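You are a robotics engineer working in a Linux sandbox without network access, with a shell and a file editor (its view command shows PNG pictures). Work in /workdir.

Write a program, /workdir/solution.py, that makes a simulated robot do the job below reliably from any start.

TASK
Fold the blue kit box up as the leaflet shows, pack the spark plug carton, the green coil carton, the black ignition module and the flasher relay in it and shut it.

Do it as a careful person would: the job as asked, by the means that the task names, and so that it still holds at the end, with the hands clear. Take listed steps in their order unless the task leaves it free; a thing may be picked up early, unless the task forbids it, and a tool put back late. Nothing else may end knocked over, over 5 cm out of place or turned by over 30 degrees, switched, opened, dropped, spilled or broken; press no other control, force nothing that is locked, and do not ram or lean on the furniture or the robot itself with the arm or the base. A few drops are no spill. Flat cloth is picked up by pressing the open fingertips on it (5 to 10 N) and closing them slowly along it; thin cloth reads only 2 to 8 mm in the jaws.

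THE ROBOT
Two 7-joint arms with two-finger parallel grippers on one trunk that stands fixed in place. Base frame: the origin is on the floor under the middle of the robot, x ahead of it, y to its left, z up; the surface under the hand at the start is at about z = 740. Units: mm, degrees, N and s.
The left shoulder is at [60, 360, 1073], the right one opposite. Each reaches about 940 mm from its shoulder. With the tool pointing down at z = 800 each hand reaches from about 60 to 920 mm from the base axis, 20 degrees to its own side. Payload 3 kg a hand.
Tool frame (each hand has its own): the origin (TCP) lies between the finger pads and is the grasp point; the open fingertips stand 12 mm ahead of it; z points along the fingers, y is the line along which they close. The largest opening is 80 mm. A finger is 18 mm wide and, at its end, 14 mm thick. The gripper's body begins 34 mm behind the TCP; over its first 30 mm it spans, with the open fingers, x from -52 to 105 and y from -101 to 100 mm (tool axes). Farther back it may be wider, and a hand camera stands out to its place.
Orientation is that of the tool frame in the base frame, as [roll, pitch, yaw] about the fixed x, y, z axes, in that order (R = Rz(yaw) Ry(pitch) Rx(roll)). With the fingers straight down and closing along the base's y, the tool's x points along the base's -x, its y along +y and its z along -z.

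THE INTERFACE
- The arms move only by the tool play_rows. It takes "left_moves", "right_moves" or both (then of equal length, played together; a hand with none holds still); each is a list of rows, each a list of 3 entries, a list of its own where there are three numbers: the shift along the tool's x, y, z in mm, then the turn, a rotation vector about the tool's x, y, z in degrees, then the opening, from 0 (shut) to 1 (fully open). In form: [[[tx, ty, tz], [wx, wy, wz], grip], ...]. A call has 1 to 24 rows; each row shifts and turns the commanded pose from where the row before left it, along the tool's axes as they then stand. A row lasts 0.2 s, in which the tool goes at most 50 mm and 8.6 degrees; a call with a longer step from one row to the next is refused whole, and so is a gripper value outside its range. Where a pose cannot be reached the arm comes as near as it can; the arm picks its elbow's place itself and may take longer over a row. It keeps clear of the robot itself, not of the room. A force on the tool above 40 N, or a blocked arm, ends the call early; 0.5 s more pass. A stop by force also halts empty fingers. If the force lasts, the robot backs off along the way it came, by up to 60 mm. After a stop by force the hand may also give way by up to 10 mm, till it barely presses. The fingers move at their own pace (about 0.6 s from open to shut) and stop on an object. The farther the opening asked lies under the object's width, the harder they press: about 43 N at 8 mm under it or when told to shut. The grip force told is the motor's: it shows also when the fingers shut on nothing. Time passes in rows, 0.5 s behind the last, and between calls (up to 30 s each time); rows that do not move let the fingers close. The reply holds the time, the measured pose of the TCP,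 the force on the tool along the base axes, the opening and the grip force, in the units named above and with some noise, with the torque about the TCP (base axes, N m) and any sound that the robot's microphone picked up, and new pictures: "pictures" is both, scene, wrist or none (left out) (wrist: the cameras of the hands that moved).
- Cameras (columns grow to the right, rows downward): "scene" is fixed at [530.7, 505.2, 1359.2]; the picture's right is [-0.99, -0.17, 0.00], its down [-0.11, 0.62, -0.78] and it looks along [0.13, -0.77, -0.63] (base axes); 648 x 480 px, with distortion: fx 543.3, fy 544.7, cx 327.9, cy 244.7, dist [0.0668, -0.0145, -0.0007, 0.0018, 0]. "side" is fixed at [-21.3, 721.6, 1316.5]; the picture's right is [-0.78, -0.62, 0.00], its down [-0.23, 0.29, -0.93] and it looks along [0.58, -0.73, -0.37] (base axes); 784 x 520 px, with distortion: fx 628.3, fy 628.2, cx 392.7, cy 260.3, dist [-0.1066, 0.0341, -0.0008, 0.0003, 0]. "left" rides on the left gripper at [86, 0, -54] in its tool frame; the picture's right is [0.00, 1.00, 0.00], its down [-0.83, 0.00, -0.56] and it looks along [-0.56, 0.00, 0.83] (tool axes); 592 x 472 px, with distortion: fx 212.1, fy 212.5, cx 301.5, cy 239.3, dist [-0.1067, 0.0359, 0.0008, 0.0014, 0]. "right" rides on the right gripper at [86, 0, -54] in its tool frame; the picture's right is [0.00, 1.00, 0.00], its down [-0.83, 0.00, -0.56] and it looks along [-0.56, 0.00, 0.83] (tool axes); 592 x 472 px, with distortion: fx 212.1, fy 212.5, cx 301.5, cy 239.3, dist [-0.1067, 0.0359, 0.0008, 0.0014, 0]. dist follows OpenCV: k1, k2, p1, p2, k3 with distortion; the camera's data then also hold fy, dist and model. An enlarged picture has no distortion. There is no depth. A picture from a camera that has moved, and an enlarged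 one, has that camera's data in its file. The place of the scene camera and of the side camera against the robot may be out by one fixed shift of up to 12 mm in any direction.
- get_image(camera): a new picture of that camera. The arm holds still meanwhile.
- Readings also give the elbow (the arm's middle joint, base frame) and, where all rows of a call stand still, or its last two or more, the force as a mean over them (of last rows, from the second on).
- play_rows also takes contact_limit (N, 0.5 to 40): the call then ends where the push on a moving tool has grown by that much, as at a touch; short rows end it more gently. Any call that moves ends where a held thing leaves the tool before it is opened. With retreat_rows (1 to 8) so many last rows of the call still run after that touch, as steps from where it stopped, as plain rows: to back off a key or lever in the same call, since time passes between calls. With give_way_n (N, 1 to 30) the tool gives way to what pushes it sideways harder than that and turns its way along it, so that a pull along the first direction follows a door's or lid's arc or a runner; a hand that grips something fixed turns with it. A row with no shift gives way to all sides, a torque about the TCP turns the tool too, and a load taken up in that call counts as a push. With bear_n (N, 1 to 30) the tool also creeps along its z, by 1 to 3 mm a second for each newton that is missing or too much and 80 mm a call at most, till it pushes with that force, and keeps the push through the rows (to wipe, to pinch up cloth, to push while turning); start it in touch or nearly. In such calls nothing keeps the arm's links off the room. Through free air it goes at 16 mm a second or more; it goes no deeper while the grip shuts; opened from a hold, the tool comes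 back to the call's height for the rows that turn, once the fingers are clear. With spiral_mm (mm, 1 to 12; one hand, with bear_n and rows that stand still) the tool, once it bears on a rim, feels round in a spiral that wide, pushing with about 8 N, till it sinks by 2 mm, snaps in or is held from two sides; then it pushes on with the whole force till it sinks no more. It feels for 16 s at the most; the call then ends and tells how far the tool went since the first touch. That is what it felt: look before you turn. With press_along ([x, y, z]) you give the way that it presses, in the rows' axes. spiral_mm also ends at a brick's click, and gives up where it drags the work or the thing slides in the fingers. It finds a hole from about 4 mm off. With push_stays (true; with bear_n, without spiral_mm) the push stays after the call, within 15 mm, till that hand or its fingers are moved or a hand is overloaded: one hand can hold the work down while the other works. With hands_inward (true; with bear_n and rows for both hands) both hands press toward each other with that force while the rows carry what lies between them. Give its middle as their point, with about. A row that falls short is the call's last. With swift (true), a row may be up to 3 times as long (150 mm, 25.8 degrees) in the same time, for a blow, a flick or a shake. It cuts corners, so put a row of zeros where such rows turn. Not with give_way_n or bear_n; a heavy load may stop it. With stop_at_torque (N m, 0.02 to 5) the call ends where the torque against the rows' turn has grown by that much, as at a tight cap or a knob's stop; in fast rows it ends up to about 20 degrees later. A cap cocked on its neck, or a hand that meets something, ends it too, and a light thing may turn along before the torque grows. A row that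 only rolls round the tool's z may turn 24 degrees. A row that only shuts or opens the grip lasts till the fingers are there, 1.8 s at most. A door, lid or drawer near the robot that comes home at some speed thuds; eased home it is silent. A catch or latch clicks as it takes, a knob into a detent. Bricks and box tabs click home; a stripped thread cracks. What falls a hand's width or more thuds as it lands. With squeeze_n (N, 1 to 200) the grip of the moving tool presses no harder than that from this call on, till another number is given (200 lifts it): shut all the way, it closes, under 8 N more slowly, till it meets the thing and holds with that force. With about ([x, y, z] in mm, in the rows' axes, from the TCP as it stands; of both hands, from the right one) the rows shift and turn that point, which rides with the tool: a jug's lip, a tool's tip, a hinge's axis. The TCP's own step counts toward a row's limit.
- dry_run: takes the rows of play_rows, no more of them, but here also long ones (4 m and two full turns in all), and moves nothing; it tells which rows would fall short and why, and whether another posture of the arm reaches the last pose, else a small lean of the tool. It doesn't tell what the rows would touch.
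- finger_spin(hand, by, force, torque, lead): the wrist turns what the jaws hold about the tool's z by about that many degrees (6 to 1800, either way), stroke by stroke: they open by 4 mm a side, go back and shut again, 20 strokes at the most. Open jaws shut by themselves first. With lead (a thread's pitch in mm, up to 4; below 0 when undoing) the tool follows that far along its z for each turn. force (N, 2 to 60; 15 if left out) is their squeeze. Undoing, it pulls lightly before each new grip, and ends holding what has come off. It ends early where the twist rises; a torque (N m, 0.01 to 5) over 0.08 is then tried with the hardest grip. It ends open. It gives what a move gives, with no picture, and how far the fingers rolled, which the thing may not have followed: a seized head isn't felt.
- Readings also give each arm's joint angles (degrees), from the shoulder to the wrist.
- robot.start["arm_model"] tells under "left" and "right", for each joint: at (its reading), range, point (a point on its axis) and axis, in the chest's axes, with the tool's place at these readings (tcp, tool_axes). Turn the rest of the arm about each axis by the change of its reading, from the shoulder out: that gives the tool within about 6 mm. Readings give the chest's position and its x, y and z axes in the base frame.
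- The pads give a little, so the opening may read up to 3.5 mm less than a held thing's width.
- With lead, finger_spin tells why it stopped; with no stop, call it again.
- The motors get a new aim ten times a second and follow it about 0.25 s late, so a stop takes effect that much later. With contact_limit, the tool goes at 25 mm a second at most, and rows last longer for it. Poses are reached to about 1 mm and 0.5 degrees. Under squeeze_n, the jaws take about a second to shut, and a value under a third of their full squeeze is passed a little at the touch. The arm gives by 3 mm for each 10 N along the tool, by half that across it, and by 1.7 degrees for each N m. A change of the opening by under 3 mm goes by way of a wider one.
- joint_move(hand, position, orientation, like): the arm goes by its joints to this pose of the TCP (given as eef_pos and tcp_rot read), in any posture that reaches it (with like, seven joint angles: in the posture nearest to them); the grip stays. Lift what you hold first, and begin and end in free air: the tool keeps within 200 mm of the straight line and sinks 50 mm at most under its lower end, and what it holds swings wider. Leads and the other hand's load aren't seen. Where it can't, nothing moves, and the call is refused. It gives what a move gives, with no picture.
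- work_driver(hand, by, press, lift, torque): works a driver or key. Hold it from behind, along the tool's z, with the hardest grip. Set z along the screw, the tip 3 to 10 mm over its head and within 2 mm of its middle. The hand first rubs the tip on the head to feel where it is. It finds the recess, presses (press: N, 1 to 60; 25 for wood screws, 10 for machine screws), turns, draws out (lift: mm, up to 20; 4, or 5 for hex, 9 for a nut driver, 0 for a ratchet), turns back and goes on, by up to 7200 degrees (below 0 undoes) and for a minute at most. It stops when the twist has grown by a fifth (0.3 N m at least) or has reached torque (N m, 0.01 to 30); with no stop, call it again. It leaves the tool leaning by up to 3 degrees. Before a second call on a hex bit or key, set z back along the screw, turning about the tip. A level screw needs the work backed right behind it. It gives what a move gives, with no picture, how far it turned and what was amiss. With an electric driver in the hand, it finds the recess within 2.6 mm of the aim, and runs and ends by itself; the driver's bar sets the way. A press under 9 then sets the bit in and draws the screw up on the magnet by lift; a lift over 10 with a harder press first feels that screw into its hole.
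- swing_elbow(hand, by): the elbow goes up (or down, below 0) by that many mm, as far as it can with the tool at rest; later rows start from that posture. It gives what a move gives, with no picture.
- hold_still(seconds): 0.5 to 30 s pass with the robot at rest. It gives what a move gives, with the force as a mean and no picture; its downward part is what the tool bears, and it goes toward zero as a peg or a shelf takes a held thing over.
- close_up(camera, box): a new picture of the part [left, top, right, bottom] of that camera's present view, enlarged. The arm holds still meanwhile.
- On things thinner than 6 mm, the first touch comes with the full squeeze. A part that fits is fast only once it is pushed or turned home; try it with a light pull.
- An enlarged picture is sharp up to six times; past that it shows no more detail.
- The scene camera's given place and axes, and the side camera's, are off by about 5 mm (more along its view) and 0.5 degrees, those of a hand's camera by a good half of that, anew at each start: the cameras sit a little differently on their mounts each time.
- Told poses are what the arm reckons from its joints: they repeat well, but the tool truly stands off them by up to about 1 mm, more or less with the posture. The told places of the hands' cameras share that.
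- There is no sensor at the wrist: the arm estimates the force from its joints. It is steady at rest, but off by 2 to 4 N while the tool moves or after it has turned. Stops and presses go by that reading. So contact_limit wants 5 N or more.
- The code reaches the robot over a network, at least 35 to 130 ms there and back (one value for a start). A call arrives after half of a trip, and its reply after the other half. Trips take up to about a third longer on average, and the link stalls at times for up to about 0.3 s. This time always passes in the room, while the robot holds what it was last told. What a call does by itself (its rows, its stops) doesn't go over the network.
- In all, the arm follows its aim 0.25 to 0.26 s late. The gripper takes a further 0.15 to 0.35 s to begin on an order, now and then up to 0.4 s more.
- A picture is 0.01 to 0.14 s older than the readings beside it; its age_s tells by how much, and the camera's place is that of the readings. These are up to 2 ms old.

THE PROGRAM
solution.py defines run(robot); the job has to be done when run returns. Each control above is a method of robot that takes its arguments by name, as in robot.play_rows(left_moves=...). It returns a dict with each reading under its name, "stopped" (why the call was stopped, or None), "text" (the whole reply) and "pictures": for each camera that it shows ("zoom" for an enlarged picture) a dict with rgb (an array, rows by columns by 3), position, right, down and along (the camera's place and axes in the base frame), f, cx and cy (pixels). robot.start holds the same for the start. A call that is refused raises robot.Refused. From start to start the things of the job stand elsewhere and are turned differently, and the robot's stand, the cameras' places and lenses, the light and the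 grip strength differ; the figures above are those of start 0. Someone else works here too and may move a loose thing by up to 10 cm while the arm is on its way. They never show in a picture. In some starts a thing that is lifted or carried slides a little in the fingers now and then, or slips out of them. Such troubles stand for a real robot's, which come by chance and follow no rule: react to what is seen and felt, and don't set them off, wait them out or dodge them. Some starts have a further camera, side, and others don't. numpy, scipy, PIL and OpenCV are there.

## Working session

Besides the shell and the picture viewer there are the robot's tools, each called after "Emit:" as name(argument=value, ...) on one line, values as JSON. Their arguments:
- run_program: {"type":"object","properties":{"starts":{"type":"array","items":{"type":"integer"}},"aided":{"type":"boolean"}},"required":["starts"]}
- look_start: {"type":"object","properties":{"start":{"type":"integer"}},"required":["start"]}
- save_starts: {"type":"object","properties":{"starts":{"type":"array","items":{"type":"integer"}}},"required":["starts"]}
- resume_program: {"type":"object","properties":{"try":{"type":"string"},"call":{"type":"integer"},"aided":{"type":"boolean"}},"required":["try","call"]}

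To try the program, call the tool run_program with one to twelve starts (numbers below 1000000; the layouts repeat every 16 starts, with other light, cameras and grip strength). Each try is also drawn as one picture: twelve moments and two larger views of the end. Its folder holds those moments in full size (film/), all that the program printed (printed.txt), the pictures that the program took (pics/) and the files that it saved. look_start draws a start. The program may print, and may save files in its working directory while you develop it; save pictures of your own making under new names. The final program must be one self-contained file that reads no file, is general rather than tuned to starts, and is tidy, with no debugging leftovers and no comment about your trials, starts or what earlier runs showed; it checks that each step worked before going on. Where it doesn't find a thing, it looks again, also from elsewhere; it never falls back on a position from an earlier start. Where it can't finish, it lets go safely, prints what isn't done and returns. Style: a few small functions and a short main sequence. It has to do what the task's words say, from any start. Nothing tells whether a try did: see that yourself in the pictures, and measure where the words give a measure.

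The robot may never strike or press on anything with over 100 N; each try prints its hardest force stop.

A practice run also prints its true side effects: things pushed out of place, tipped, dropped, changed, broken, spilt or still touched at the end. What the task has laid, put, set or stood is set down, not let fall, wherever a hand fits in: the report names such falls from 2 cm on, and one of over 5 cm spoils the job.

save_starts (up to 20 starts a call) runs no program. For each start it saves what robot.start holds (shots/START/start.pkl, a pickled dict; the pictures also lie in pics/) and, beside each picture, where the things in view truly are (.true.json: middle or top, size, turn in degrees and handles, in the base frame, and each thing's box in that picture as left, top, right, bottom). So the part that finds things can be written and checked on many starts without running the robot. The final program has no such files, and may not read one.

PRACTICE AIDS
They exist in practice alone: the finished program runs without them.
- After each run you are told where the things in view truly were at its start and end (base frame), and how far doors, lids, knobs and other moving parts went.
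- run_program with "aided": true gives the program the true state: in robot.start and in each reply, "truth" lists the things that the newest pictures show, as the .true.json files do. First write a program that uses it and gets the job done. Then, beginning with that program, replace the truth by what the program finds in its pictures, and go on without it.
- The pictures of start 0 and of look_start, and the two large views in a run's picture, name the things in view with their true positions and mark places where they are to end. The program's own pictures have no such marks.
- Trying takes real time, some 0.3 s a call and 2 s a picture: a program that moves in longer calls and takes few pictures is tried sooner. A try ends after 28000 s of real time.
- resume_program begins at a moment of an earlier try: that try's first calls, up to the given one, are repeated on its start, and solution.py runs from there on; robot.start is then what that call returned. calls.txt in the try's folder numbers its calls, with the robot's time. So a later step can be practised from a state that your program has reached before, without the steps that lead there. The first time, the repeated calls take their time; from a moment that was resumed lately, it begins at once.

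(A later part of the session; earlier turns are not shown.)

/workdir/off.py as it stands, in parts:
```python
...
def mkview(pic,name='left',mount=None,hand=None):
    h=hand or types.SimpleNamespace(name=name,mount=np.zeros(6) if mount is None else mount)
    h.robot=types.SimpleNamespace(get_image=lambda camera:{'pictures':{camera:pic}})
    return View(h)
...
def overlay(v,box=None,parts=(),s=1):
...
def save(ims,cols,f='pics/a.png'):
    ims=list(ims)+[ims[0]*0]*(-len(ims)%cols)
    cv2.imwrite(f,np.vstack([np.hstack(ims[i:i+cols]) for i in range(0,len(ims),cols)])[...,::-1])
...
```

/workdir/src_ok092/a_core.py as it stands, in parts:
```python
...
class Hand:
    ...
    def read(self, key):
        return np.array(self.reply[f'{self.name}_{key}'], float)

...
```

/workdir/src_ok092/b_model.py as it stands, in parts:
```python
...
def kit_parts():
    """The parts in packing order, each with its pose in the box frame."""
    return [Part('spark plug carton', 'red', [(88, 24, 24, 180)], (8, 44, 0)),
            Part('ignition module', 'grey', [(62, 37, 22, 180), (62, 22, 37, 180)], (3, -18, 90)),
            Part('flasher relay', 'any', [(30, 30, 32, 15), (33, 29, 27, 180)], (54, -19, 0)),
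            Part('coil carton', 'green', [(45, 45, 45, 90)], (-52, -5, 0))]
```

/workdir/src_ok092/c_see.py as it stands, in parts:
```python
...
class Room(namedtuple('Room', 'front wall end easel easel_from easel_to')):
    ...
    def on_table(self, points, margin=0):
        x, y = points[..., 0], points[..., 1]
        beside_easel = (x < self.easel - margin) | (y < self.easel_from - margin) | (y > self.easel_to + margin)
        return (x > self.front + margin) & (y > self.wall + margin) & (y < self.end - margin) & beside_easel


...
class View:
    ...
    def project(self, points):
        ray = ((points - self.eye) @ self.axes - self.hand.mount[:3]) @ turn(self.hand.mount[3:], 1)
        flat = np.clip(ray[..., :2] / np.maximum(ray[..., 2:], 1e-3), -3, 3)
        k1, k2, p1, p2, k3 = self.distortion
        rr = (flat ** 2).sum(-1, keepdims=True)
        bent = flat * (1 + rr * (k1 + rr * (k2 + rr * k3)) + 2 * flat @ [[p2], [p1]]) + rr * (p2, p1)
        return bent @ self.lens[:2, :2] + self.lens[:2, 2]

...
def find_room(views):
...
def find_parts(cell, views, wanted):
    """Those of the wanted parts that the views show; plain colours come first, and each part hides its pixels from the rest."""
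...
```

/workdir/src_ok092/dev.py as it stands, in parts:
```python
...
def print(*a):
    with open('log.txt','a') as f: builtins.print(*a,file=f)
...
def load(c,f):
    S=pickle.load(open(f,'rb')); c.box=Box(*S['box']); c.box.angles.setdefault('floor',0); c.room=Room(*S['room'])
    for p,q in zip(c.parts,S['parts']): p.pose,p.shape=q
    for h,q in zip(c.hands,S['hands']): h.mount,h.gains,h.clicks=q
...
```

View /workdir/pics/a.png

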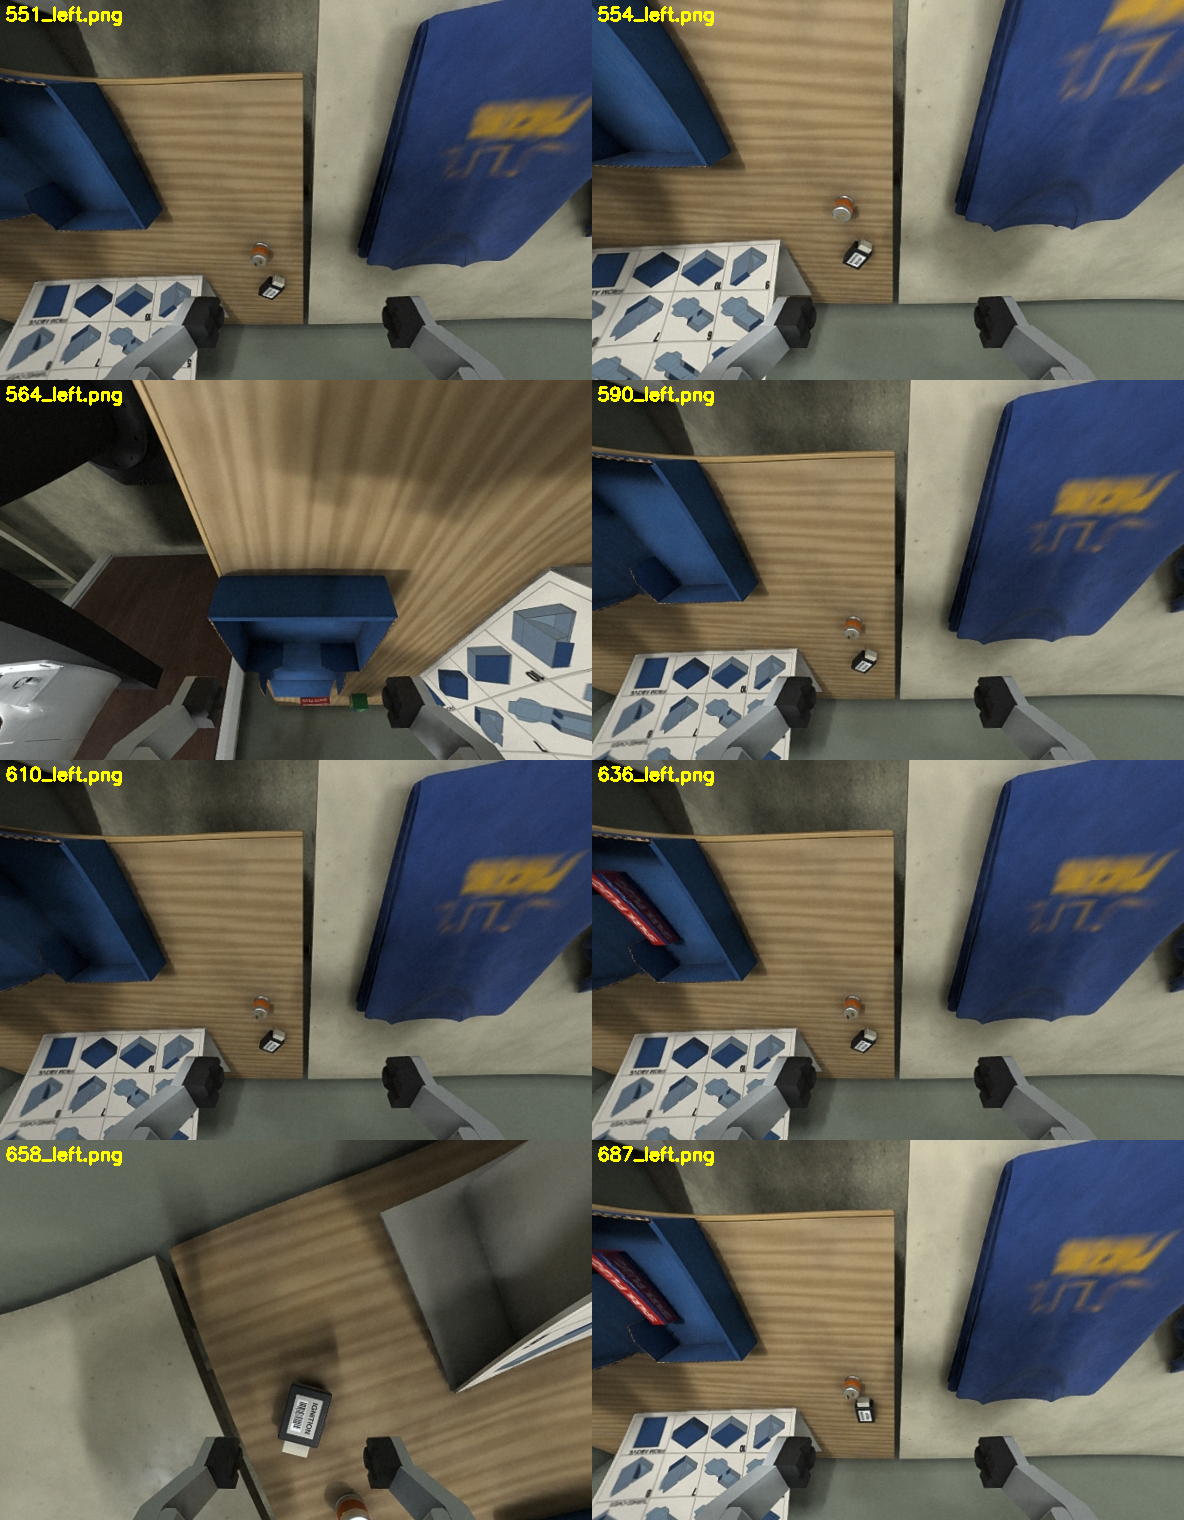

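```bash
cd /workdir && cat >> off.py <<'E'
import json
def loadp(f,H={}):
    p=json.load(open(f[:-3]+'json')); p['rgb']=cv2.imread(f)[...,::-1].copy(); n=f[:-4].split('_')[-1]
    return mkview(p,hand=H.setdefault((f.split('/pics')[0],n),types.SimpleNamespace(name=n,mount=np.zeros(6),gains=np.ones(3,np.float32))))
E
cat > t11.py <<'E'
exec(open('off.py').read())
d='runs/093_start106/pics/'
fs=sorted(glob.glob(d+'*_left.png')+glob.glob(d+'*_right.png'))[2:4]
room=find_room([loadp(f) for f in fs]); print(room)
ims=[]
for n in ('551','658','713','719','741','744'):
    v=loadp(d+n+'_left.png'); c=types.SimpleNamespace(room=room,parts=kit_parts())
    F=find_parts(c,[v],c.parts[1:3]); print(n,[(p.name,p.pose) for p in F],v.hand.gains)
    a=overlay(v,None,c.parts); b=np.dstack([v.maps['any']*255,v.maps['grey']*255,v.clear*room.on_table(v.ground,4)*128]).astype(np.uint8)
    q=np.int32(np.clip(v.project(np.array([800,120,760.])),100,(490,370))); s=100 if n in('658','713','719') else 40
    if n=='658': q=(296,236); s=236
    ims+=[cv2.resize(i[q[1]-s:q[1]+s,q[0]-s:q[0]+s],(300,300),interpolation=cv2.INTER_NEAREST) for i in (a,b)]
save(ims,4)
E
python3 t11.py
```

```text
Room(front=np.float64(499.0), wall=np.float64(-684.0), end=np.float64(204.0), easel=np.float64(839.0), easel_from=np.float64(-463.0), easel_to=np.float64(10.0))
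551 [('flasher relay', array([869., 144.,  -6.]))] [0. 0. 0.]
658 [('ignition module', array([886.2, 131.8, -36. ]))] [0. 0. 0.]
713 [('flasher relay', array([771.  , 120.  , -11.25])), ('ignition module', array([845.1 , 137.9 ,   3.75]))] [0. 0. 0.]
719 [('flasher relay', array([771.6, 120. ,  -9. ])), ('ignition module', array([843. , 138.5,   1.5]))] [0. 0. 0.]
741 [('flasher relay', array([ 565.9 , -162.5 ,   39.75])), ('ignition module', array([769.  , 133.  ,  48.75]))] [0. 0. 0.]
744 [('ignition module', array([770.  , 133.9 ,  48.75])), ('flasher relay', array([ 616.5, -163. ,   -9. ]))] [0. 0. 0.]
```

View /workdir/pics/a.png

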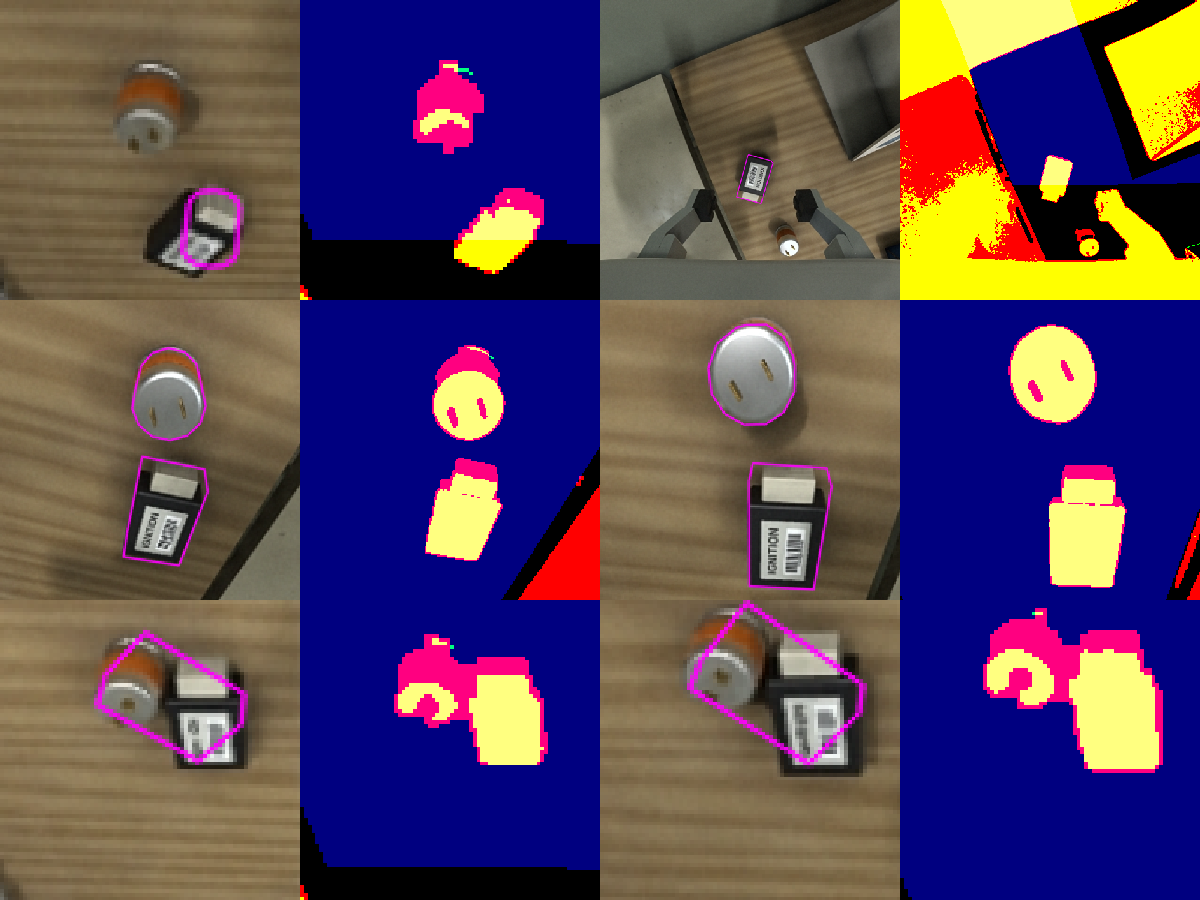

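```bash
cd /workdir && python3 - <<'E'
import glob,re
for f in sorted(glob.glob('runs/0[6-9]*/log.txt')):
    L=open(f).read().split('\n')
    for i,l in enumerate(L):
        if 'TROUBLE' in l and re.search('relocate',l):
            pk=[x for x in L[:i] if ' pick ' in x][-1]; nm=pk.split()[2]
            st=[x for x in L[max(0,i-4):i] if 'left the tool' in x]
            nx=[x for x in L[i:] if ' parts ' in x]
            m=nx and re.search(nm+r'\[[^]]*\]\*?(e\[[^]]*\])?',nx[0])
            print(f[5:-8],re.sub(r'\s+',' ',pk[pk.index('pick')+5:])[:75],'|',l.split(None,2)[2][:22],st and re.search(r' [lr] (\[[^]]*\])',st[0]).group(1),'->',m and m.group(0))
E
```

```text
079_start1 ignition module left [587. 91. 762.] roll -22 lean 0 w 37.9 | stopped in row 2 (left [587.6  91.  818.6] -> ignition[564 123 -18]e[-4 6 -2]
079_start1 coil carton right [ 739.6 -631.1 774. ] roll -90 lean -0 w 44.0 | stopped in row 12 (rig [ 740.  -630.4  941.5] -> coil[739 -644 0]e[0 -4 0]
079_start1 coil carton right [ 739.9 -631.8 797.6] roll -90 lean 0 w 68.7 | the fingers met someth [] -> coil[795 -648 3]e[0 -6 4]
079_start1 coil carton right [ 768.9 -579.9 774. ] roll 0 lean 0 w 44.0 | cannot get at the igni [] -> []
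084_start10 flasher relay left [768.5 37.5 762. ] roll -30 lean 10 w 30.0 | stopped in row 3 (left [767.4  38.1 800.5] -> flasher[777 27 15]e[1 -6 -1]
084_start10 ignition module left [883.5 131.5 762. ] roll -215 lean -20 w 37.5 | stopped in row 4 (left [881.5 131.3 820.1] -> ignition[887 128 7]*e[4 1 8]
084_start10 coil carton right [ 770.9 -549.5 774. ] roll 2 lean 0 w 43.8 | stopped in row 7 (righ [ 769.9 -549.9  850.6] -> coil[771 -550 0]e[2 0 -2]
084_start7 spark plug carton right [ 729.2 -546.8 762. ] roll -45 lean 10 w 23.6 | stopped in row 1 (righ [ 738.3 -557.7  824.1] -> spark[733 -553 -67]e[1 0 0]
092_start100 flasher relay left [598. 160. 762.] roll -35 lean -0 w 54.5 | the flasher relay is n [] -> flasher[531 205 9]e[-2 -2 7]
092_start100 coil carton right [ 649.5 -526.4 774. ] roll 0 lean 0 w 43.9 | stopped in row 11 (rig [ 648.2 -525.7  907.6] -> coil[651 -518 -9]e[0 -2 0]
092_start104 coil carton right [ 659. -497.5 774. ] roll 60 lean 0 w 68.8 | the coil carton is not [] -> coil[724 -555 -22]e[2 0 4]
092_start109 spark plug carton right [ 629. -483.6 762. ] roll 4 lean 0 w 23.5 | no room to set the spa [] -> spark[629 -490 2]e[2 -7 -2]
092_start97 spark plug carton right [ 725.4 -528.6 762. ] roll -2 lean -0 w 47.6 | the spark plug carton  [] -> spark[783 -449 1]e[0 0 0]
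```

```bash
cd /workdir && wc -l src/* && cat src/a_core.py src/b_model.py
```

```text
  194 src/a_core.py
   20 src/arms.py
  123 src/b_model.py
  232 src/c_see.py
  342 src/d_handle.py
   87 src/dev.py
   15 src/dev0.py
  309 src/e_fold.py
   46 src/f_main.py
 1368 total
"""Fold the kit box from its flat blank, pack the four parts in it and shut it.

Units are mm, degrees and N. The box frame has its origin on the table under the middle of
the floor panel, +y toward the lid and +x toward the side that faces the robot at work.
"""
from collections import namedtuple
from contextlib import suppress
from itertools import product

import cv2
import numpy as np
from scipy.ndimage import label, map_coordinates
from scipy.optimize import least_squares
from scipy.spatial.distance import cdist
from scipy.spatial.transform import Rotation

X, Y, Z = np.eye(3)
TABLE = 740.0
CARD = 1.5
TIP = 12.5  # from the TCP to the fingers' ends
JAW = 80.0
WORK_AREA = (670, -200)  # about the middle of the table
WORK_POSE = (590, -110, 180)  # where the box suits both arms
LOOKOUTS = [((583, 200), (583, -420)), ((673, 200), (673, -450)), ((620, -20), (560, -480))]  # left and right hand
MIDDLE = (0, 60, 0)  # the blank's centre of mass
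DRAG_GAIN = 1.3  # card lags behind the fingers that slide it

Way = namedtuple('Way', 'place axes gap step', defaults=(None, None, None, 40))


class Trouble(Exception):
    """A move or a step did not go as planned."""


class Slip(Trouble):
    """What a hand held has left it."""


def turn(axis, degrees):
    return Rotation.from_rotvec(np.multiply(axis, degrees), degrees=True).as_matrix()


def polar(radius, degrees):
    return radius * np.array([np.cos(np.radians(degrees)), np.sin(np.radians(degrees))])


def wrap(degrees, period=360):
    return (degrees + period / 2) % period - period / 2


def tool(camera_side, lean=0):
    """Axes of a hand that points down, its top leaning toward its camera's side."""
    upright = np.c_[camera_side, np.cross(-Z, camera_side), -Z]
    return turn(np.cross(Z, camera_side), lean) @ upright


# ---------------------------------------------------------------- moving

class Hand:
    """One arm: its commanded pose, its last readings and its camera's correction."""

    def __init__(self, robot, name):
        self.robot, self.name, self.side = robot, name, 1 if name == 'left' else -1
        self.reply, self.clicks, self.laden = robot.start, 0, False
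        self.gap = float(np.clip(self.read('width'), 0, JAW))
        self.place, self.axes = self.measured()
        self.mount, self.gains = np.zeros(6), np.ones(3, np.float32)

    def read(self, key):
        return np.array(self.reply[f'{self.name}_{key}'], float)

    def measured(self):
        return self.read('eef_pos'), Rotation.from_euler('xyz', self.read('tcp_rot'), degrees=True).as_matrix()

    def undrift(self):
        """Bring the commanded pose of a hand in free air back to the measured one."""
        place, axes = self.measured()
        twist = Rotation.from_matrix(axes.T @ self.axes).as_rotvec(degrees=True)
        self.place = place + np.clip(self.place - place, -0.8, 0.8)
        self.axes = axes @ turn(np.clip(twist, -0.4, 0.4), 1)

    def rows(self, ways, swing):
        """The rows that lead through the waypoints, each with the pose it ends at."""
        place, axes, gap, rows = self.place, self.axes, self.gap, []
        for way in ways:
            shift = np.zeros(3) if way.place is None else way.place - place
            twist = np.zeros(3) if way.axes is None else Rotation.from_matrix(axes.T @ way.axes).as_rotvec(degrees=True)
            gap = gap if way.gap is None else way.gap
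            count = int(max(np.linalg.norm(shift) / way.step, np.linalg.norm(twist) / swing)) + 1
            for _ in range(count):
                row = [(axes.T @ shift / count).tolist(), (twist / count).tolist(), float(gap / JAW)]
                place, axes = place + shift / count, axes @ turn(twist, 1 / count)
                rows.append((row, (place, axes, gap)))
        return rows

    def roll(self, axes):
        """The hand's turn about the vertical, counted within the range of its wrist."""
        return wrap(np.degrees(np.arctan2(-axes[1, 0], -axes[0, 0])) + 75 * self.side) - 75 * self.side

    def strain(self, axes):
        """How far these axes turn the wrist from its easiest posture."""
        return abs(self.roll(axes) + 30 * self.side)

    def route(self, way, height):
        """Waypoints that lead up to that height over the table, and across to above the given one."""
        start, above = (np.r_[place[:2], max(place[2], TABLE + height)] for place in (self.place, way.place))
        rolls = self.roll(self.axes), self.roll(way.axes)
        halfway = [Way((start + above) / 2, turn(Z, np.diff(rolls)[0] / 2) @ self.axes)] if np.ptp(rolls) > 150 else []
        return [Way(start), *halfway, Way(above, way.axes, way.gap)]

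    def reaches(self, way):
        shoulder = np.array([60, 360 * self.side, 1073])
        if np.linalg.norm(way.place - 300 * way.axes[:, 2] - shoulder) > 775:
            return False
        rows = self.rows([step._replace(step=4000) for step in (*self.route(way, 110), way)], swing=360)
        return 'fall short' not in self.robot.dry_run(**{f'{self.name}_moves': [row for row, _ in rows]})['text']

    def travel(self, way, height=110):
        self.move(*self.route(way, height), roaming=True)

    def posture(self, angles):
        """The tool's pose at these joint angles, followed by how far the elbow lies left of the shoulder-wrist line."""
        model, axes, origin, joints = self.robot.start['arm_model'][self.name], np.eye(3), np.zeros(3), []
        for angle, zero, point, axis in zip(angles, model['at'], model['point'], model['axis']):
            joints.append(axes @ point + origin)
            axes = axes @ turn(axis, angle - zero)
            origin = joints[-1] - axes @ point
        leftward = np.cross(Z, joints[6] - joints[0])
        return np.r_[joints[6], 300 * axes.ravel(), (joints[3] - joints[0]) @ leftward / np.linalg.norm(leftward)]

    def take_posture(self, angles):
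        flip = 180 * (angles[1] < 0)  # the shoulder has two ways to point the upper arm
        like = [wrap(angles[0] + flip), abs(angles[1]), wrap(angles[2] + flip), *angles[3:]]
        orientation = Rotation.from_matrix(self.axes).as_euler('xyz', degrees=True)
        with suppress(self.robot.Refused):
            self.reply = self.robot.joint_move(hand=self.name, position=self.place.tolist(),
                                               orientation=orientation.tolist(), like=[*map(float, like)])
            if self.reply['stopped']:
                self.place, self.axes = self.measured()
                raise Trouble(self.reply['stopped'])

    def mind_elbow(self, bound_for):
        """Swing the wandering elbow to the left, off the wall and the other forearm; small swings leave the hand still."""
        angles = taken = self.read('joint angles')
        *pose, tilt = self.posture(angles)
        wanted = 150 if self.name == 'left' else np.interp(min(self.place[1], bound_for[1]), (-550, -280), (180, 75))
        if abs(tilt - wanted) > 35 or angles[1] < 0:
            for goal in np.linspace(tilt, wanted, 16):
                angles = least_squares(lambda trial: self.posture(trial) - [*pose, goal], angles, method='lm').x
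                if goal == wanted or angles[1] > 0 and np.abs(angles - taken).max() > 10:
                    self.take_posture(taken := angles)

    def move(self, *ways, **options):
        return play({self: ways}, **options)

    def grip(self, gap, squeeze=200):
        self.move(Way(gap=gap), squeeze_n=squeeze)

    def rise(self, height):
        if self.place[2] < TABLE + height:
            self.move(Way(np.r_[self.place[:2], TABLE + height]))
            self.undrift()

    def press(self, force):
        """Bear straight down, and keep bearing until this hand moves again."""
        self.move(*[Way()] * 4, bear_n=force, push_stays=True, press_along=(self.axes.T @ -Z).tolist())


def play(plans, swing=8, roaming=False, **options):
    """Lead each hand through its waypoints, both at once. True if a feeling move touched."""
    rows = {hand: hand.rows(ways, swing) for hand, ways in plans.items()}
    count, batch = max(map(len, rows.values())), 6 if roaming else 24
    for own in rows.values():
        own += [([[0, 0, 0], [0, 0, 0], own[-1][0][2]], own[-1][1])] * (count - len(own))
    for first in range(0, count, batch):
        parts = {hand: own[first:first + batch] for hand, own in rows.items()}
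        moves = {f'{hand.name}_moves': [row for row, _ in part] for hand, part in parts.items()}
        reply = next(iter(plans)).robot.play_rows(**moves, **options)
        fault = reply['stopped'] or ('out of reach' in reply['text'] and 'out of reach')
        for hand, part in parts.items():
            hand.reply, hand.clicks = reply, hand.clicks + reply['text'].count('click')
            hand.place, hand.axes, hand.gap = part[-1][1]
            if fault or 'bear_n' in options:
                hand.place, hand.axes = hand.measured()
        if fault and 'left the tool' in fault:
            raise Slip(fault)
        if reply['stopped'] and 'contact_limit' in options:
            return True
        if fault:
            raise Trouble(fault)
        for hand, ways in plans.items() if roaming else ():
            hand.mind_elbow(ways[-1].place)
            hand.undrift()
    return False


# ---------------------------------------------------------------- the things

Panel = namedtuple('Panel', 'parent out hinge outline')  # hinge: the crease's distance along out
SIDES = {'near': 1, 'far': -1}


def mirrored(*corners):
    return [*corners, *[(-x, y) for x, y in corners[::-1]]]


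def trapezium(half0, y0, half1, y1):
    return mirrored((half0, y0), (half1, y1))


def blank_panels():
    """The blank as it lies flat, parents before their children."""
    panels = {
        'floor': Panel('table', Y, 0, trapezium(86, -74.5, 86, 74.5)),
        'front wall': Panel('floor', -Y, 74.5, trapezium(87, -74.5, 87, -127)),
        'wall top': Panel('front wall', -Y, 127, trapezium(85, -127, 85, -131.5)),
        'inner wall': Panel('wall top', -Y, 131.5, mirrored((84.5, -131.5), (81, -183), (66, -183), (66, -185), (30, -185), (30, -183))),
        'back wall': Panel('floor', Y, 74.5, trapezium(86, 74.5, 86, 127)),
        'lid': Panel('back wall', Y, 127, trapezium(83, 127, 83, 269)),
        'flap': Panel('lid', Y, 269, trapezium(78.5, 269, 67, 314))}
    for end, sign in SIDES.items():
        for name, parent, out, hinge, outline in (
                ('side', 'floor', sign * X, 86, [(86, -72), (138.5, -72), (138.5, 72), (86, 72)]),
                ('front ear', f'{end} side', -Y, 72, [(88.3, -72), (137, -72), (137, -113), (127, -132.5), (88.3, -132.5)]),
                ('back ear', f'{end} side', Y, 72, [(88.3, 72), (137, 72), (137, 110), (127, 129), (88.3, 129)]),
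                ('wing', 'lid', sign * X, 83, [(83, 132.5), (94, 135), (104, 141), (112, 149), (120, 161), (128, 182),
                                               (128, 247), (83, 265)])):
            panels[f'{end} {name}'] = Panel(parent, out, hinge, np.multiply(outline, (sign, 1)))
    return panels


def rim_points(outline, spacing=5):
    corners = np.c_[outline, np.full(len(outline), CARD / 2)]
    return np.concatenate([np.linspace(a, b, int(np.linalg.norm(b - a) / spacing) + 1, endpoint=False)
                           for a, b in zip(corners, np.roll(corners, 1, 0))])


PANELS = blank_panels()
RIMS = {name: rim_points(panel.outline) for name, panel in PANELS.items()}


class Box:
    """The kit box: its pose (x, y, yaw) on the table and how far each crease is folded."""

    def __init__(self, pose, angles=None):
        self.pose = np.array(pose, float)
        self.angles = angles or dict.fromkeys(PANELS, 0.0)

    def axes(self):
        return turn(Z, self.pose[2])

    def point(self, local):
        return np.asarray(local) @ self.axes().T + [*self.pose[:2], TABLE]

    def at(self, local, axes, contact=TIP * Z, gap=None, step=40):
        """The waypoint that brings the hand's contact point to a point of the box frame."""
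        axes = self.axes() @ axes
        return Way(self.point(local) - axes @ contact, axes, gap, step)

    def holds(self, points, margin):
        local = (points - self.point((0, 0, 0))) @ self.axes()
        return self.angles['front wall'] > 70 and (np.abs(local[:, :2]) + margin < (85, 69)).all()

    def panels(self, eye):
        """For each panel, points round the face that is turned to the eye."""
        frames, points = {'table': (self.axes(), self.point((0, 0, 0)))}, []
        for name, panel in PANELS.items():
            axes, origin = frames[panel.parent]
            crease = panel.hinge * panel.out + CARD / 2 * Z
            own = axes @ turn((panel.out[1], -panel.out[0], 0), self.angles[name])
            frames[name] = own, origin + (axes - own) @ crease
            rim = RIMS[name] @ own.T + frames[name][1]
            points.append(rim + CARD / 2 * np.sign(own[:, 2] @ (eye - rim[0])) * own[:, 2])
        return points

    def rims(self, eye):
        return np.concatenate(self.panels(eye))

    def on_outline(self, eye):
        """Which rim points stand against the background, seen from the eye."""
        shadow, cells = np.zeros((1400, 1400), np.uint8), []
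        for rays in (rim - eye for rim in self.panels(eye)):
            cells.append(np.clip(rays[:, :2] / np.maximum(-rays[:, 2:], 1) * (eye[2] - TABLE) + 700, 5, 1395))
            cv2.fillConvexPoly(shadow, cv2.convexHull(np.int32(cells[-1] + 0.5)), 1)
        inner = cv2.erode(cv2.dilate(shadow, np.ones((5, 5))), np.ones((9, 9)))
        return map_coordinates(inner, np.concatenate(cells).T[::-1], order=0) == 0


class Part:
    """A thing to pack. Its shapes (length, width, height, symmetry) are the ways it can rest."""

    def __init__(self, name, colour, shapes, slot):
        self.name, self.colour, self.shapes, self.slot = name, colour, shapes, slot
        self.shape, self.pose = shapes[0], None

    def rim(self, pose):
        """Points round the part's top, as high as the relay's pins if it is round."""
        corners = self.corners(pose)
        height = self.shape[2] + (10 if self.shape[3] < 90 else 2)
        return rim_points(corners[:len(corners) // 2, :2]) + (TABLE + height) * Z

    def corners(self, pose, shape=None):
        length, width, height, symmetry = shape or self.shape
        if symmetry < 90:
            plan = [polar(width / 2, angle) for angle in range(0, 360, 30)]
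        else:
            plan = trapezium(length / 2, -width / 2, length / 2, width / 2)
        corners = np.array([(*corner, z) for z in (0, height) for corner in plan])
        return corners @ turn(Z, pose[2]).T + [*pose[:2], TABLE]


def kit_parts():
    """The parts in packing order, each with its pose in the box frame."""
    return [Part('spark plug carton', 'red', [(88, 24, 24, 180)], (8, 44, 0)),
            Part('ignition module', 'grey', [(62, 37, 22, 180), (62, 22, 37, 180)], (3, -18, 90)),
            Part('flasher relay', 'any', [(30, 30, 32, 15), (33, 29, 27, 180)], (54, -19, 0)),
            Part('coil carton', 'green', [(45, 45, 45, 90)], (-52, -5, 0))]
```

```bash
cd /workdir && cat src/c_see.py
```

```text
# ---------------------------------------------------------------- seeing

COLOURS = {  # lowest and highest (warmth, greenness), once the light's cast is taken out
    'wood': ((0.125, -0.03), (0.25, 0.05)), 'card': ((-1, -0.08), (-0.14, 0.03)), 'grey': ((-0.06, -0.035), (0.07, 0.035)),
    'red': ((0.05, -1), (1, -0.1)), 'green': ((-1, 0.09), (1, 1))}


class Room(namedtuple('Room', 'front wall end easel easel_from easel_to')):
    """The table's front edge (x), its two ends (y) and the foot of the leaflet's easel (x, y, y)."""

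    def on_table(self, points, margin=0):
        x, y = points[..., 0], points[..., 1]
        beside_easel = (x < self.easel - margin) | (y < self.easel_from - margin) | (y > self.easel_to + margin)
        return (x > self.front + margin) & (y > self.wall + margin) & (y < self.end - margin) & beside_easel


def depth_in_blue(blueness):
    """Each pixel's signed distance from the edge of the blue, which is put halfway up the local contrast."""
    blueness, window = np.minimum(blueness, 0.25), np.ones((9, 9))
    level = np.clip((0.25 + cv2.erode(blueness, window)) / 2, 0.03, 0.16)
    blue = cv2.resize(blueness - level, None, fx=3, fy=3) > 0
    inside, outside = (cv2.distanceTransform(np.uint8(mask), cv2.DIST_L2, 5) for mask in (blue, ~blue))
    return cv2.resize(inside - outside, blueness.shape[::-1], interpolation=cv2.INTER_AREA) / 3


class View:
    """A new picture from a hand's camera, sorted by colour."""

    def __init__(self, hand):
        self.hand = hand
        self.picture = picture = hand.robot.get_image(camera=hand.name)['pictures'][hand.name]
        self.eye = np.array(picture['position'], float)
        self.axes = np.c_[picture['right'], picture['down'], picture['along']]
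        self.lens = np.array([[picture['f'], 0, picture['cx']], [0, picture.get('fy', picture['f']), picture['cy']], [0, 0, 1]])
        self.distortion = np.array(picture.get('dist', np.zeros(5)), float)
        rgb = cv2.GaussianBlur(picture['rgb'].astype(np.float32), (0, 0), 0.6) + 3
        self.ground, self.clear = self.trace(rgb.shape[:2])
        wood = rgb[self.clear & (np.abs(self.ground - WORK_AREA) < (150, 400)).all(2) & (rgb[..., 0] > 1.35 * rgb[..., 2])]
        if len(wood) > 5000:
            hand.gains = np.float32((0.42, 0.34, 0.24) / np.median(wood, axis=0))
        red, green, blue = cv2.split(rgb * hand.gains / (rgb @ hand.gains)[..., None])
        tint = cv2.merge([red - blue, green - (red + blue) / 2])
        self.maps = {name: cv2.inRange(tint, *bounds) // 255 for name, bounds in COLOURS.items()}
        things = cv2.morphologyEx(1 - self.maps['wood'] - self.maps['card'], cv2.MORPH_OPEN, np.ones((3, 3)))
        self.maps['any'] = cv2.morphologyEx(things, cv2.MORPH_CLOSE, np.ones((5, 5)))
        self.depth_in_card = depth = depth_in_blue(blue - red)
        contrast = np.hypot(*np.gradient(np.log(cv2.GaussianBlur(rgb.sum(2), (0, 0), 1.2))))
        self.maps['cover'] = np.clip(depth, -1, 1)
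        self.maps['edge'] = np.clip(np.maximum(12 * contrast * (depth > -3), 2.5 - np.abs(depth)), 0.3, 1) - 0.5

    def trace(self, shape):
        """Where each pixel looks on the table's plane, and which look down steeply and past the fingers."""
        pixels = np.float32(np.indices(shape)[::-1].transpose(1, 2, 0))
        flat = cv2.undistortPoints(pixels.reshape(-1, 1, 2), self.lens, self.distortion).reshape(pixels.shape)
        rays = np.dstack([flat, np.ones(shape)]) @ self.axes.T
        slope = rays[..., :2] / np.maximum(-rays[..., 2:], 1e-3)
        return self.eye[:2] + slope * (self.eye[2] - TABLE), (np.linalg.norm(slope, axis=2) < 2) & (flat[..., 1] < 0.24)

    def project(self, points):
        ray = ((points - self.eye) @ self.axes - self.hand.mount[:3]) @ turn(self.hand.mount[3:], 1)
        flat = np.clip(ray[..., :2] / np.maximum(ray[..., 2:], 1e-3), -3, 3)
        k1, k2, p1, p2, k3 = self.distortion
        rr = (flat ** 2).sum(-1, keepdims=True)
        bent = flat * (1 + rr * (k1 + rr * (k2 + rr * k3)) + 2 * flat @ [[p2], [p1]]) + rr * (p2, p1)
        return bent @ self.lens[:2, :2] + self.lens[:2, 2]

    def sample(self, image, points, beyond=0.0):
        return map_coordinates(image, np.moveaxis(self.project(points), -1, 0)[::-1], float, order=1, cval=beyond)

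    def silhouette(self, *bodies, hollow=False):
        """A mask of the pixels that these convex sets of points cover, or only outline."""
        mask = np.zeros(self.clear.shape, np.uint8)
        for body in bodies:
            hull = cv2.convexHull(np.int32(16 * np.clip(self.project(body), -999, 1999)))
            if hollow:
                cv2.polylines(mask, [hull], True, 1, shift=4)
            else:
                cv2.fillConvexPoly(mask, hull, 1, shift=4)
        return mask

    def mean(self, image, body):
        return cv2.mean(image, self.silhouette(body))[0]

    def total(self, image, *bodies, hollow=False):
        mask = self.silhouette(*bodies, hollow=hollow)
        return cv2.mean(image, mask)[0] * cv2.countNonZero(mask)

    def edge_distance(self, points):
        """How many pixels the points lie inside (+) or outside (-) the blue card's outline."""
        return self.sample(self.depth_in_card, points, 99)


def table_grid(spacing, height=0):
    xs, ys = np.arange(430, 1000, spacing), np.arange(-780, 380, spacing)
    return np.stack(np.meshgrid(xs, ys, TABLE + height, indexing='ij'), -1)[:, :, 0]


def longest_run(flags, values):
    runs, count = label(flags)
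    if not count:
        raise Trouble('the table does not look as expected')
    inside = values[runs == np.argmax(np.bincount(runs)[1:]) + 1]
    return inside[0], inside[-1]


def find_room(views):
    grid = table_grid(3)
    xs, ys = grid[:, 0, 0], grid[0, :, 1]
    wood, card = (np.max([view.sample(view.maps[name] * view.clear, grid) for view in views], 0) > 0.5 for name in ('wood', 'card'))
    wall, end = longest_run((wood | card)[(xs > 550) & (xs < 800)].mean(0) > 0.2, ys)
    across = (ys > wall) & (ys < end)
    front, _ = longest_run(wood[:, across].mean(1) > 0.1, xs)
    first, last = longest_run(across & (wood[(xs > 890) & (xs < 930)].mean(0) < 0.3), ys)
    leaflet = ~(wood | card)[:, (ys > first) & (ys < last)]
    easel, _ = longest_run((xs > 780) & (leaflet.mean(1) > 0.15), xs)
    return Room(front, wall, end, easel - 5, first - 25, last + 25)


def misfit(distances, cap):
    """Rim points may lie hidden within the blue, so those outside it count for more."""
    return np.where(distances > 0, np.minimum(distances, cap), np.minimum(-distances, 2 * cap)).mean(-1)


def search_box(box, views):
    """Put the box at the pose, anywhere on the table, whose outline fits the pictures best."""
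    shifts = table_grid(14)[5:30, 25:68].reshape(-1, 1, 3) - TABLE * Z
    shape, above, found = Box((0, 0, 0), box.angles), 9 * TABLE * Z, []
    outline = shape.rims(above)[shape.on_outline(above)][::4]
    for yaw in range(0, 360, 5):
        costs = sum(misfit(view.edge_distance(outline @ turn(Z, -yaw) + shifts), 10) for view in views)
        found.append((costs.min(), *shifts[costs.argmin(), 0, :2], yaw))
    box.pose = np.array(min(found)[1:], float)


def likeness(box, view):
    """How well the card covers the blue, and how much of its rims lies on edges."""
    panels = box.panels(view.eye)
    return view.total(view.maps['cover'], *panels) / 4 + view.total(view.maps['edge'], *panels, hollow=True)


def scan_creases(box, views, names):
    """Try every angle for the named creases, one by one and all together."""
    def score(angles):
        change = sum(abs(angles[name] - expected[name]) for name in names)
        return sum(likeness(Box(box.pose, angles), view) for view in views) - 0.15 * change
    expected, singly = box.angles, [[name] for name in names]
    for group in [*singly[::-1], names, *singly] if len(names) > 1 else singly:
        angles = np.arange(-35 if 'ear' in group[0] else 0, 120, 2.5)
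        box.angles = max(box.angles, *[{**box.angles, **dict.fromkeys(group, angle)} for angle in angles], key=score)


def fit_outline(box, views, apply, spreads, scales):
    """Least squares on the card's outline; apply() sets the unknowns, which are expected within their spreads of 0."""
    def residuals(change, scale):
        apply(change * spreads)
        distances = np.concatenate([view.edge_distance(box.rims(view.eye)[shown[view]]) for view in views]) / scale
        return np.r_[distances / np.hypot(1, distances), change]
    change, shown = np.zeros(len(spreads)), {view: box.on_outline(view.eye) for view in views}
    for scale in scales:
        change = least_squares(lambda values: residuals(values - 1, scale), change + 1, max_nfev=20).x - 1
    apply(change * spreads)


def fit_box(box, views, scales):
    """Refine the box's pose and its folded creases; what the pictures do not show stays as it was."""
    pose, folded = box.pose, {name: angle for name, angle in box.angles.items() if abs(angle) > 10}

    def apply(change):
        box.pose = pose + change[:3]
        box.angles.update({name: angle + more for (name, angle), more in zip(folded.items(), change[3:])})
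    fit_outline(box, views, apply, np.r_[10, 10, 4, [5] * len(folded)], scales)


def fit_mount(hand, box, views):
    """Correct a camera's mounting so that its views of the flat blank agree with one another."""
    pose = box.pose

    def apply(change):
        box.pose, hand.mount = pose + change[:3], change[3:]
    fit_outline(box, views, apply, np.r_[10, 10, 4, [5] * 3, [0.5] * 3], (10, 4, 1.5))


def climb(score, start, steps):
    """The height and the place of a score's nearest peak."""
    best, height = np.array(start, float), score(start)
    for scale in (1, 0.5, 0.25, 0.1):
        while True:
            trials = best + scale * np.r_[np.diag(steps), -np.diag(steps)]
            heights = [score(trial) for trial in trials]
            if max(heights) <= height:
                break
            best, height = trials[np.argmax(heights)], max(heights)
    return height, best


def find_part(part, evidence, room):
    """Fit a part's outline where its colour shows most. False if nothing there is like it."""
    def cover(pose, shape):
        return sum(view.total(image, part.corners(pose, shape)) for view, image in matching.items())
    matching = {view: np.minimum(image, 0.35 + cv2.dilate(view.maps[part.colour], np.ones((11, 11))))
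                for view, image in evidence.items()}
    grid = table_grid(4, 0.7 * part.shape[2])
    colour = np.max([view.sample(view.maps[part.colour] * (image > 0.5), grid) for view, image in evidence.items()], 0)
    colour = cv2.GaussianBlur(colour, (0, 0), part.shape[0] / 12)
    if colour.max() < 0.04:
        return False
    middle = grid.reshape(-1, 3)[colour.argmax(), :2]
    fits = [(*climb(lambda pose: favour * cover(pose, shape), (*middle, yaw), (6, 6, 15)), shape)
            for shape, favour in zip(part.shapes, (1, 0.85)) for yaw in range(0, shape[3], 45)]
    _, pose, shape = max(fits, key=lambda fit: fit[0])
    if max(view.mean(image, part.corners(pose, shape)) for view, image in evidence.items()) < 0.4 or not room.on_table(pose, -15):
        return False
    part.pose, part.shape = pose, shape
    return True


def find_parts(cell, views, wanted):
    """Those of the wanted parts that the views show; plain colours come first, and each part hides its pixels from the rest."""
    evidence = {}
    for view in views:
        sure = cell.room.on_table(view.ground, 4) | (view.maps['red'] + view.maps['green'] > 0)
        evidence[view] = cv2.blur(np.where(sure, 2.0 * view.maps['any'] - 1, 0.3 * view.maps['grey']) * view.clear, (3, 3))
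    found = set()
    for part in sorted(cell.parts, key=lambda part: (part in wanted, ('green', 'red', 'grey', 'any').index(part.colour))):
        if part in wanted and find_part(part, evidence, cell.room):
            found.add(part)
        if part.pose is not None:
            for view, image in evidence.items():
                image[cv2.dilate(view.silhouette(part.corners(part.pose)), np.ones((7, 7))) > 0] = 0
    return found
```

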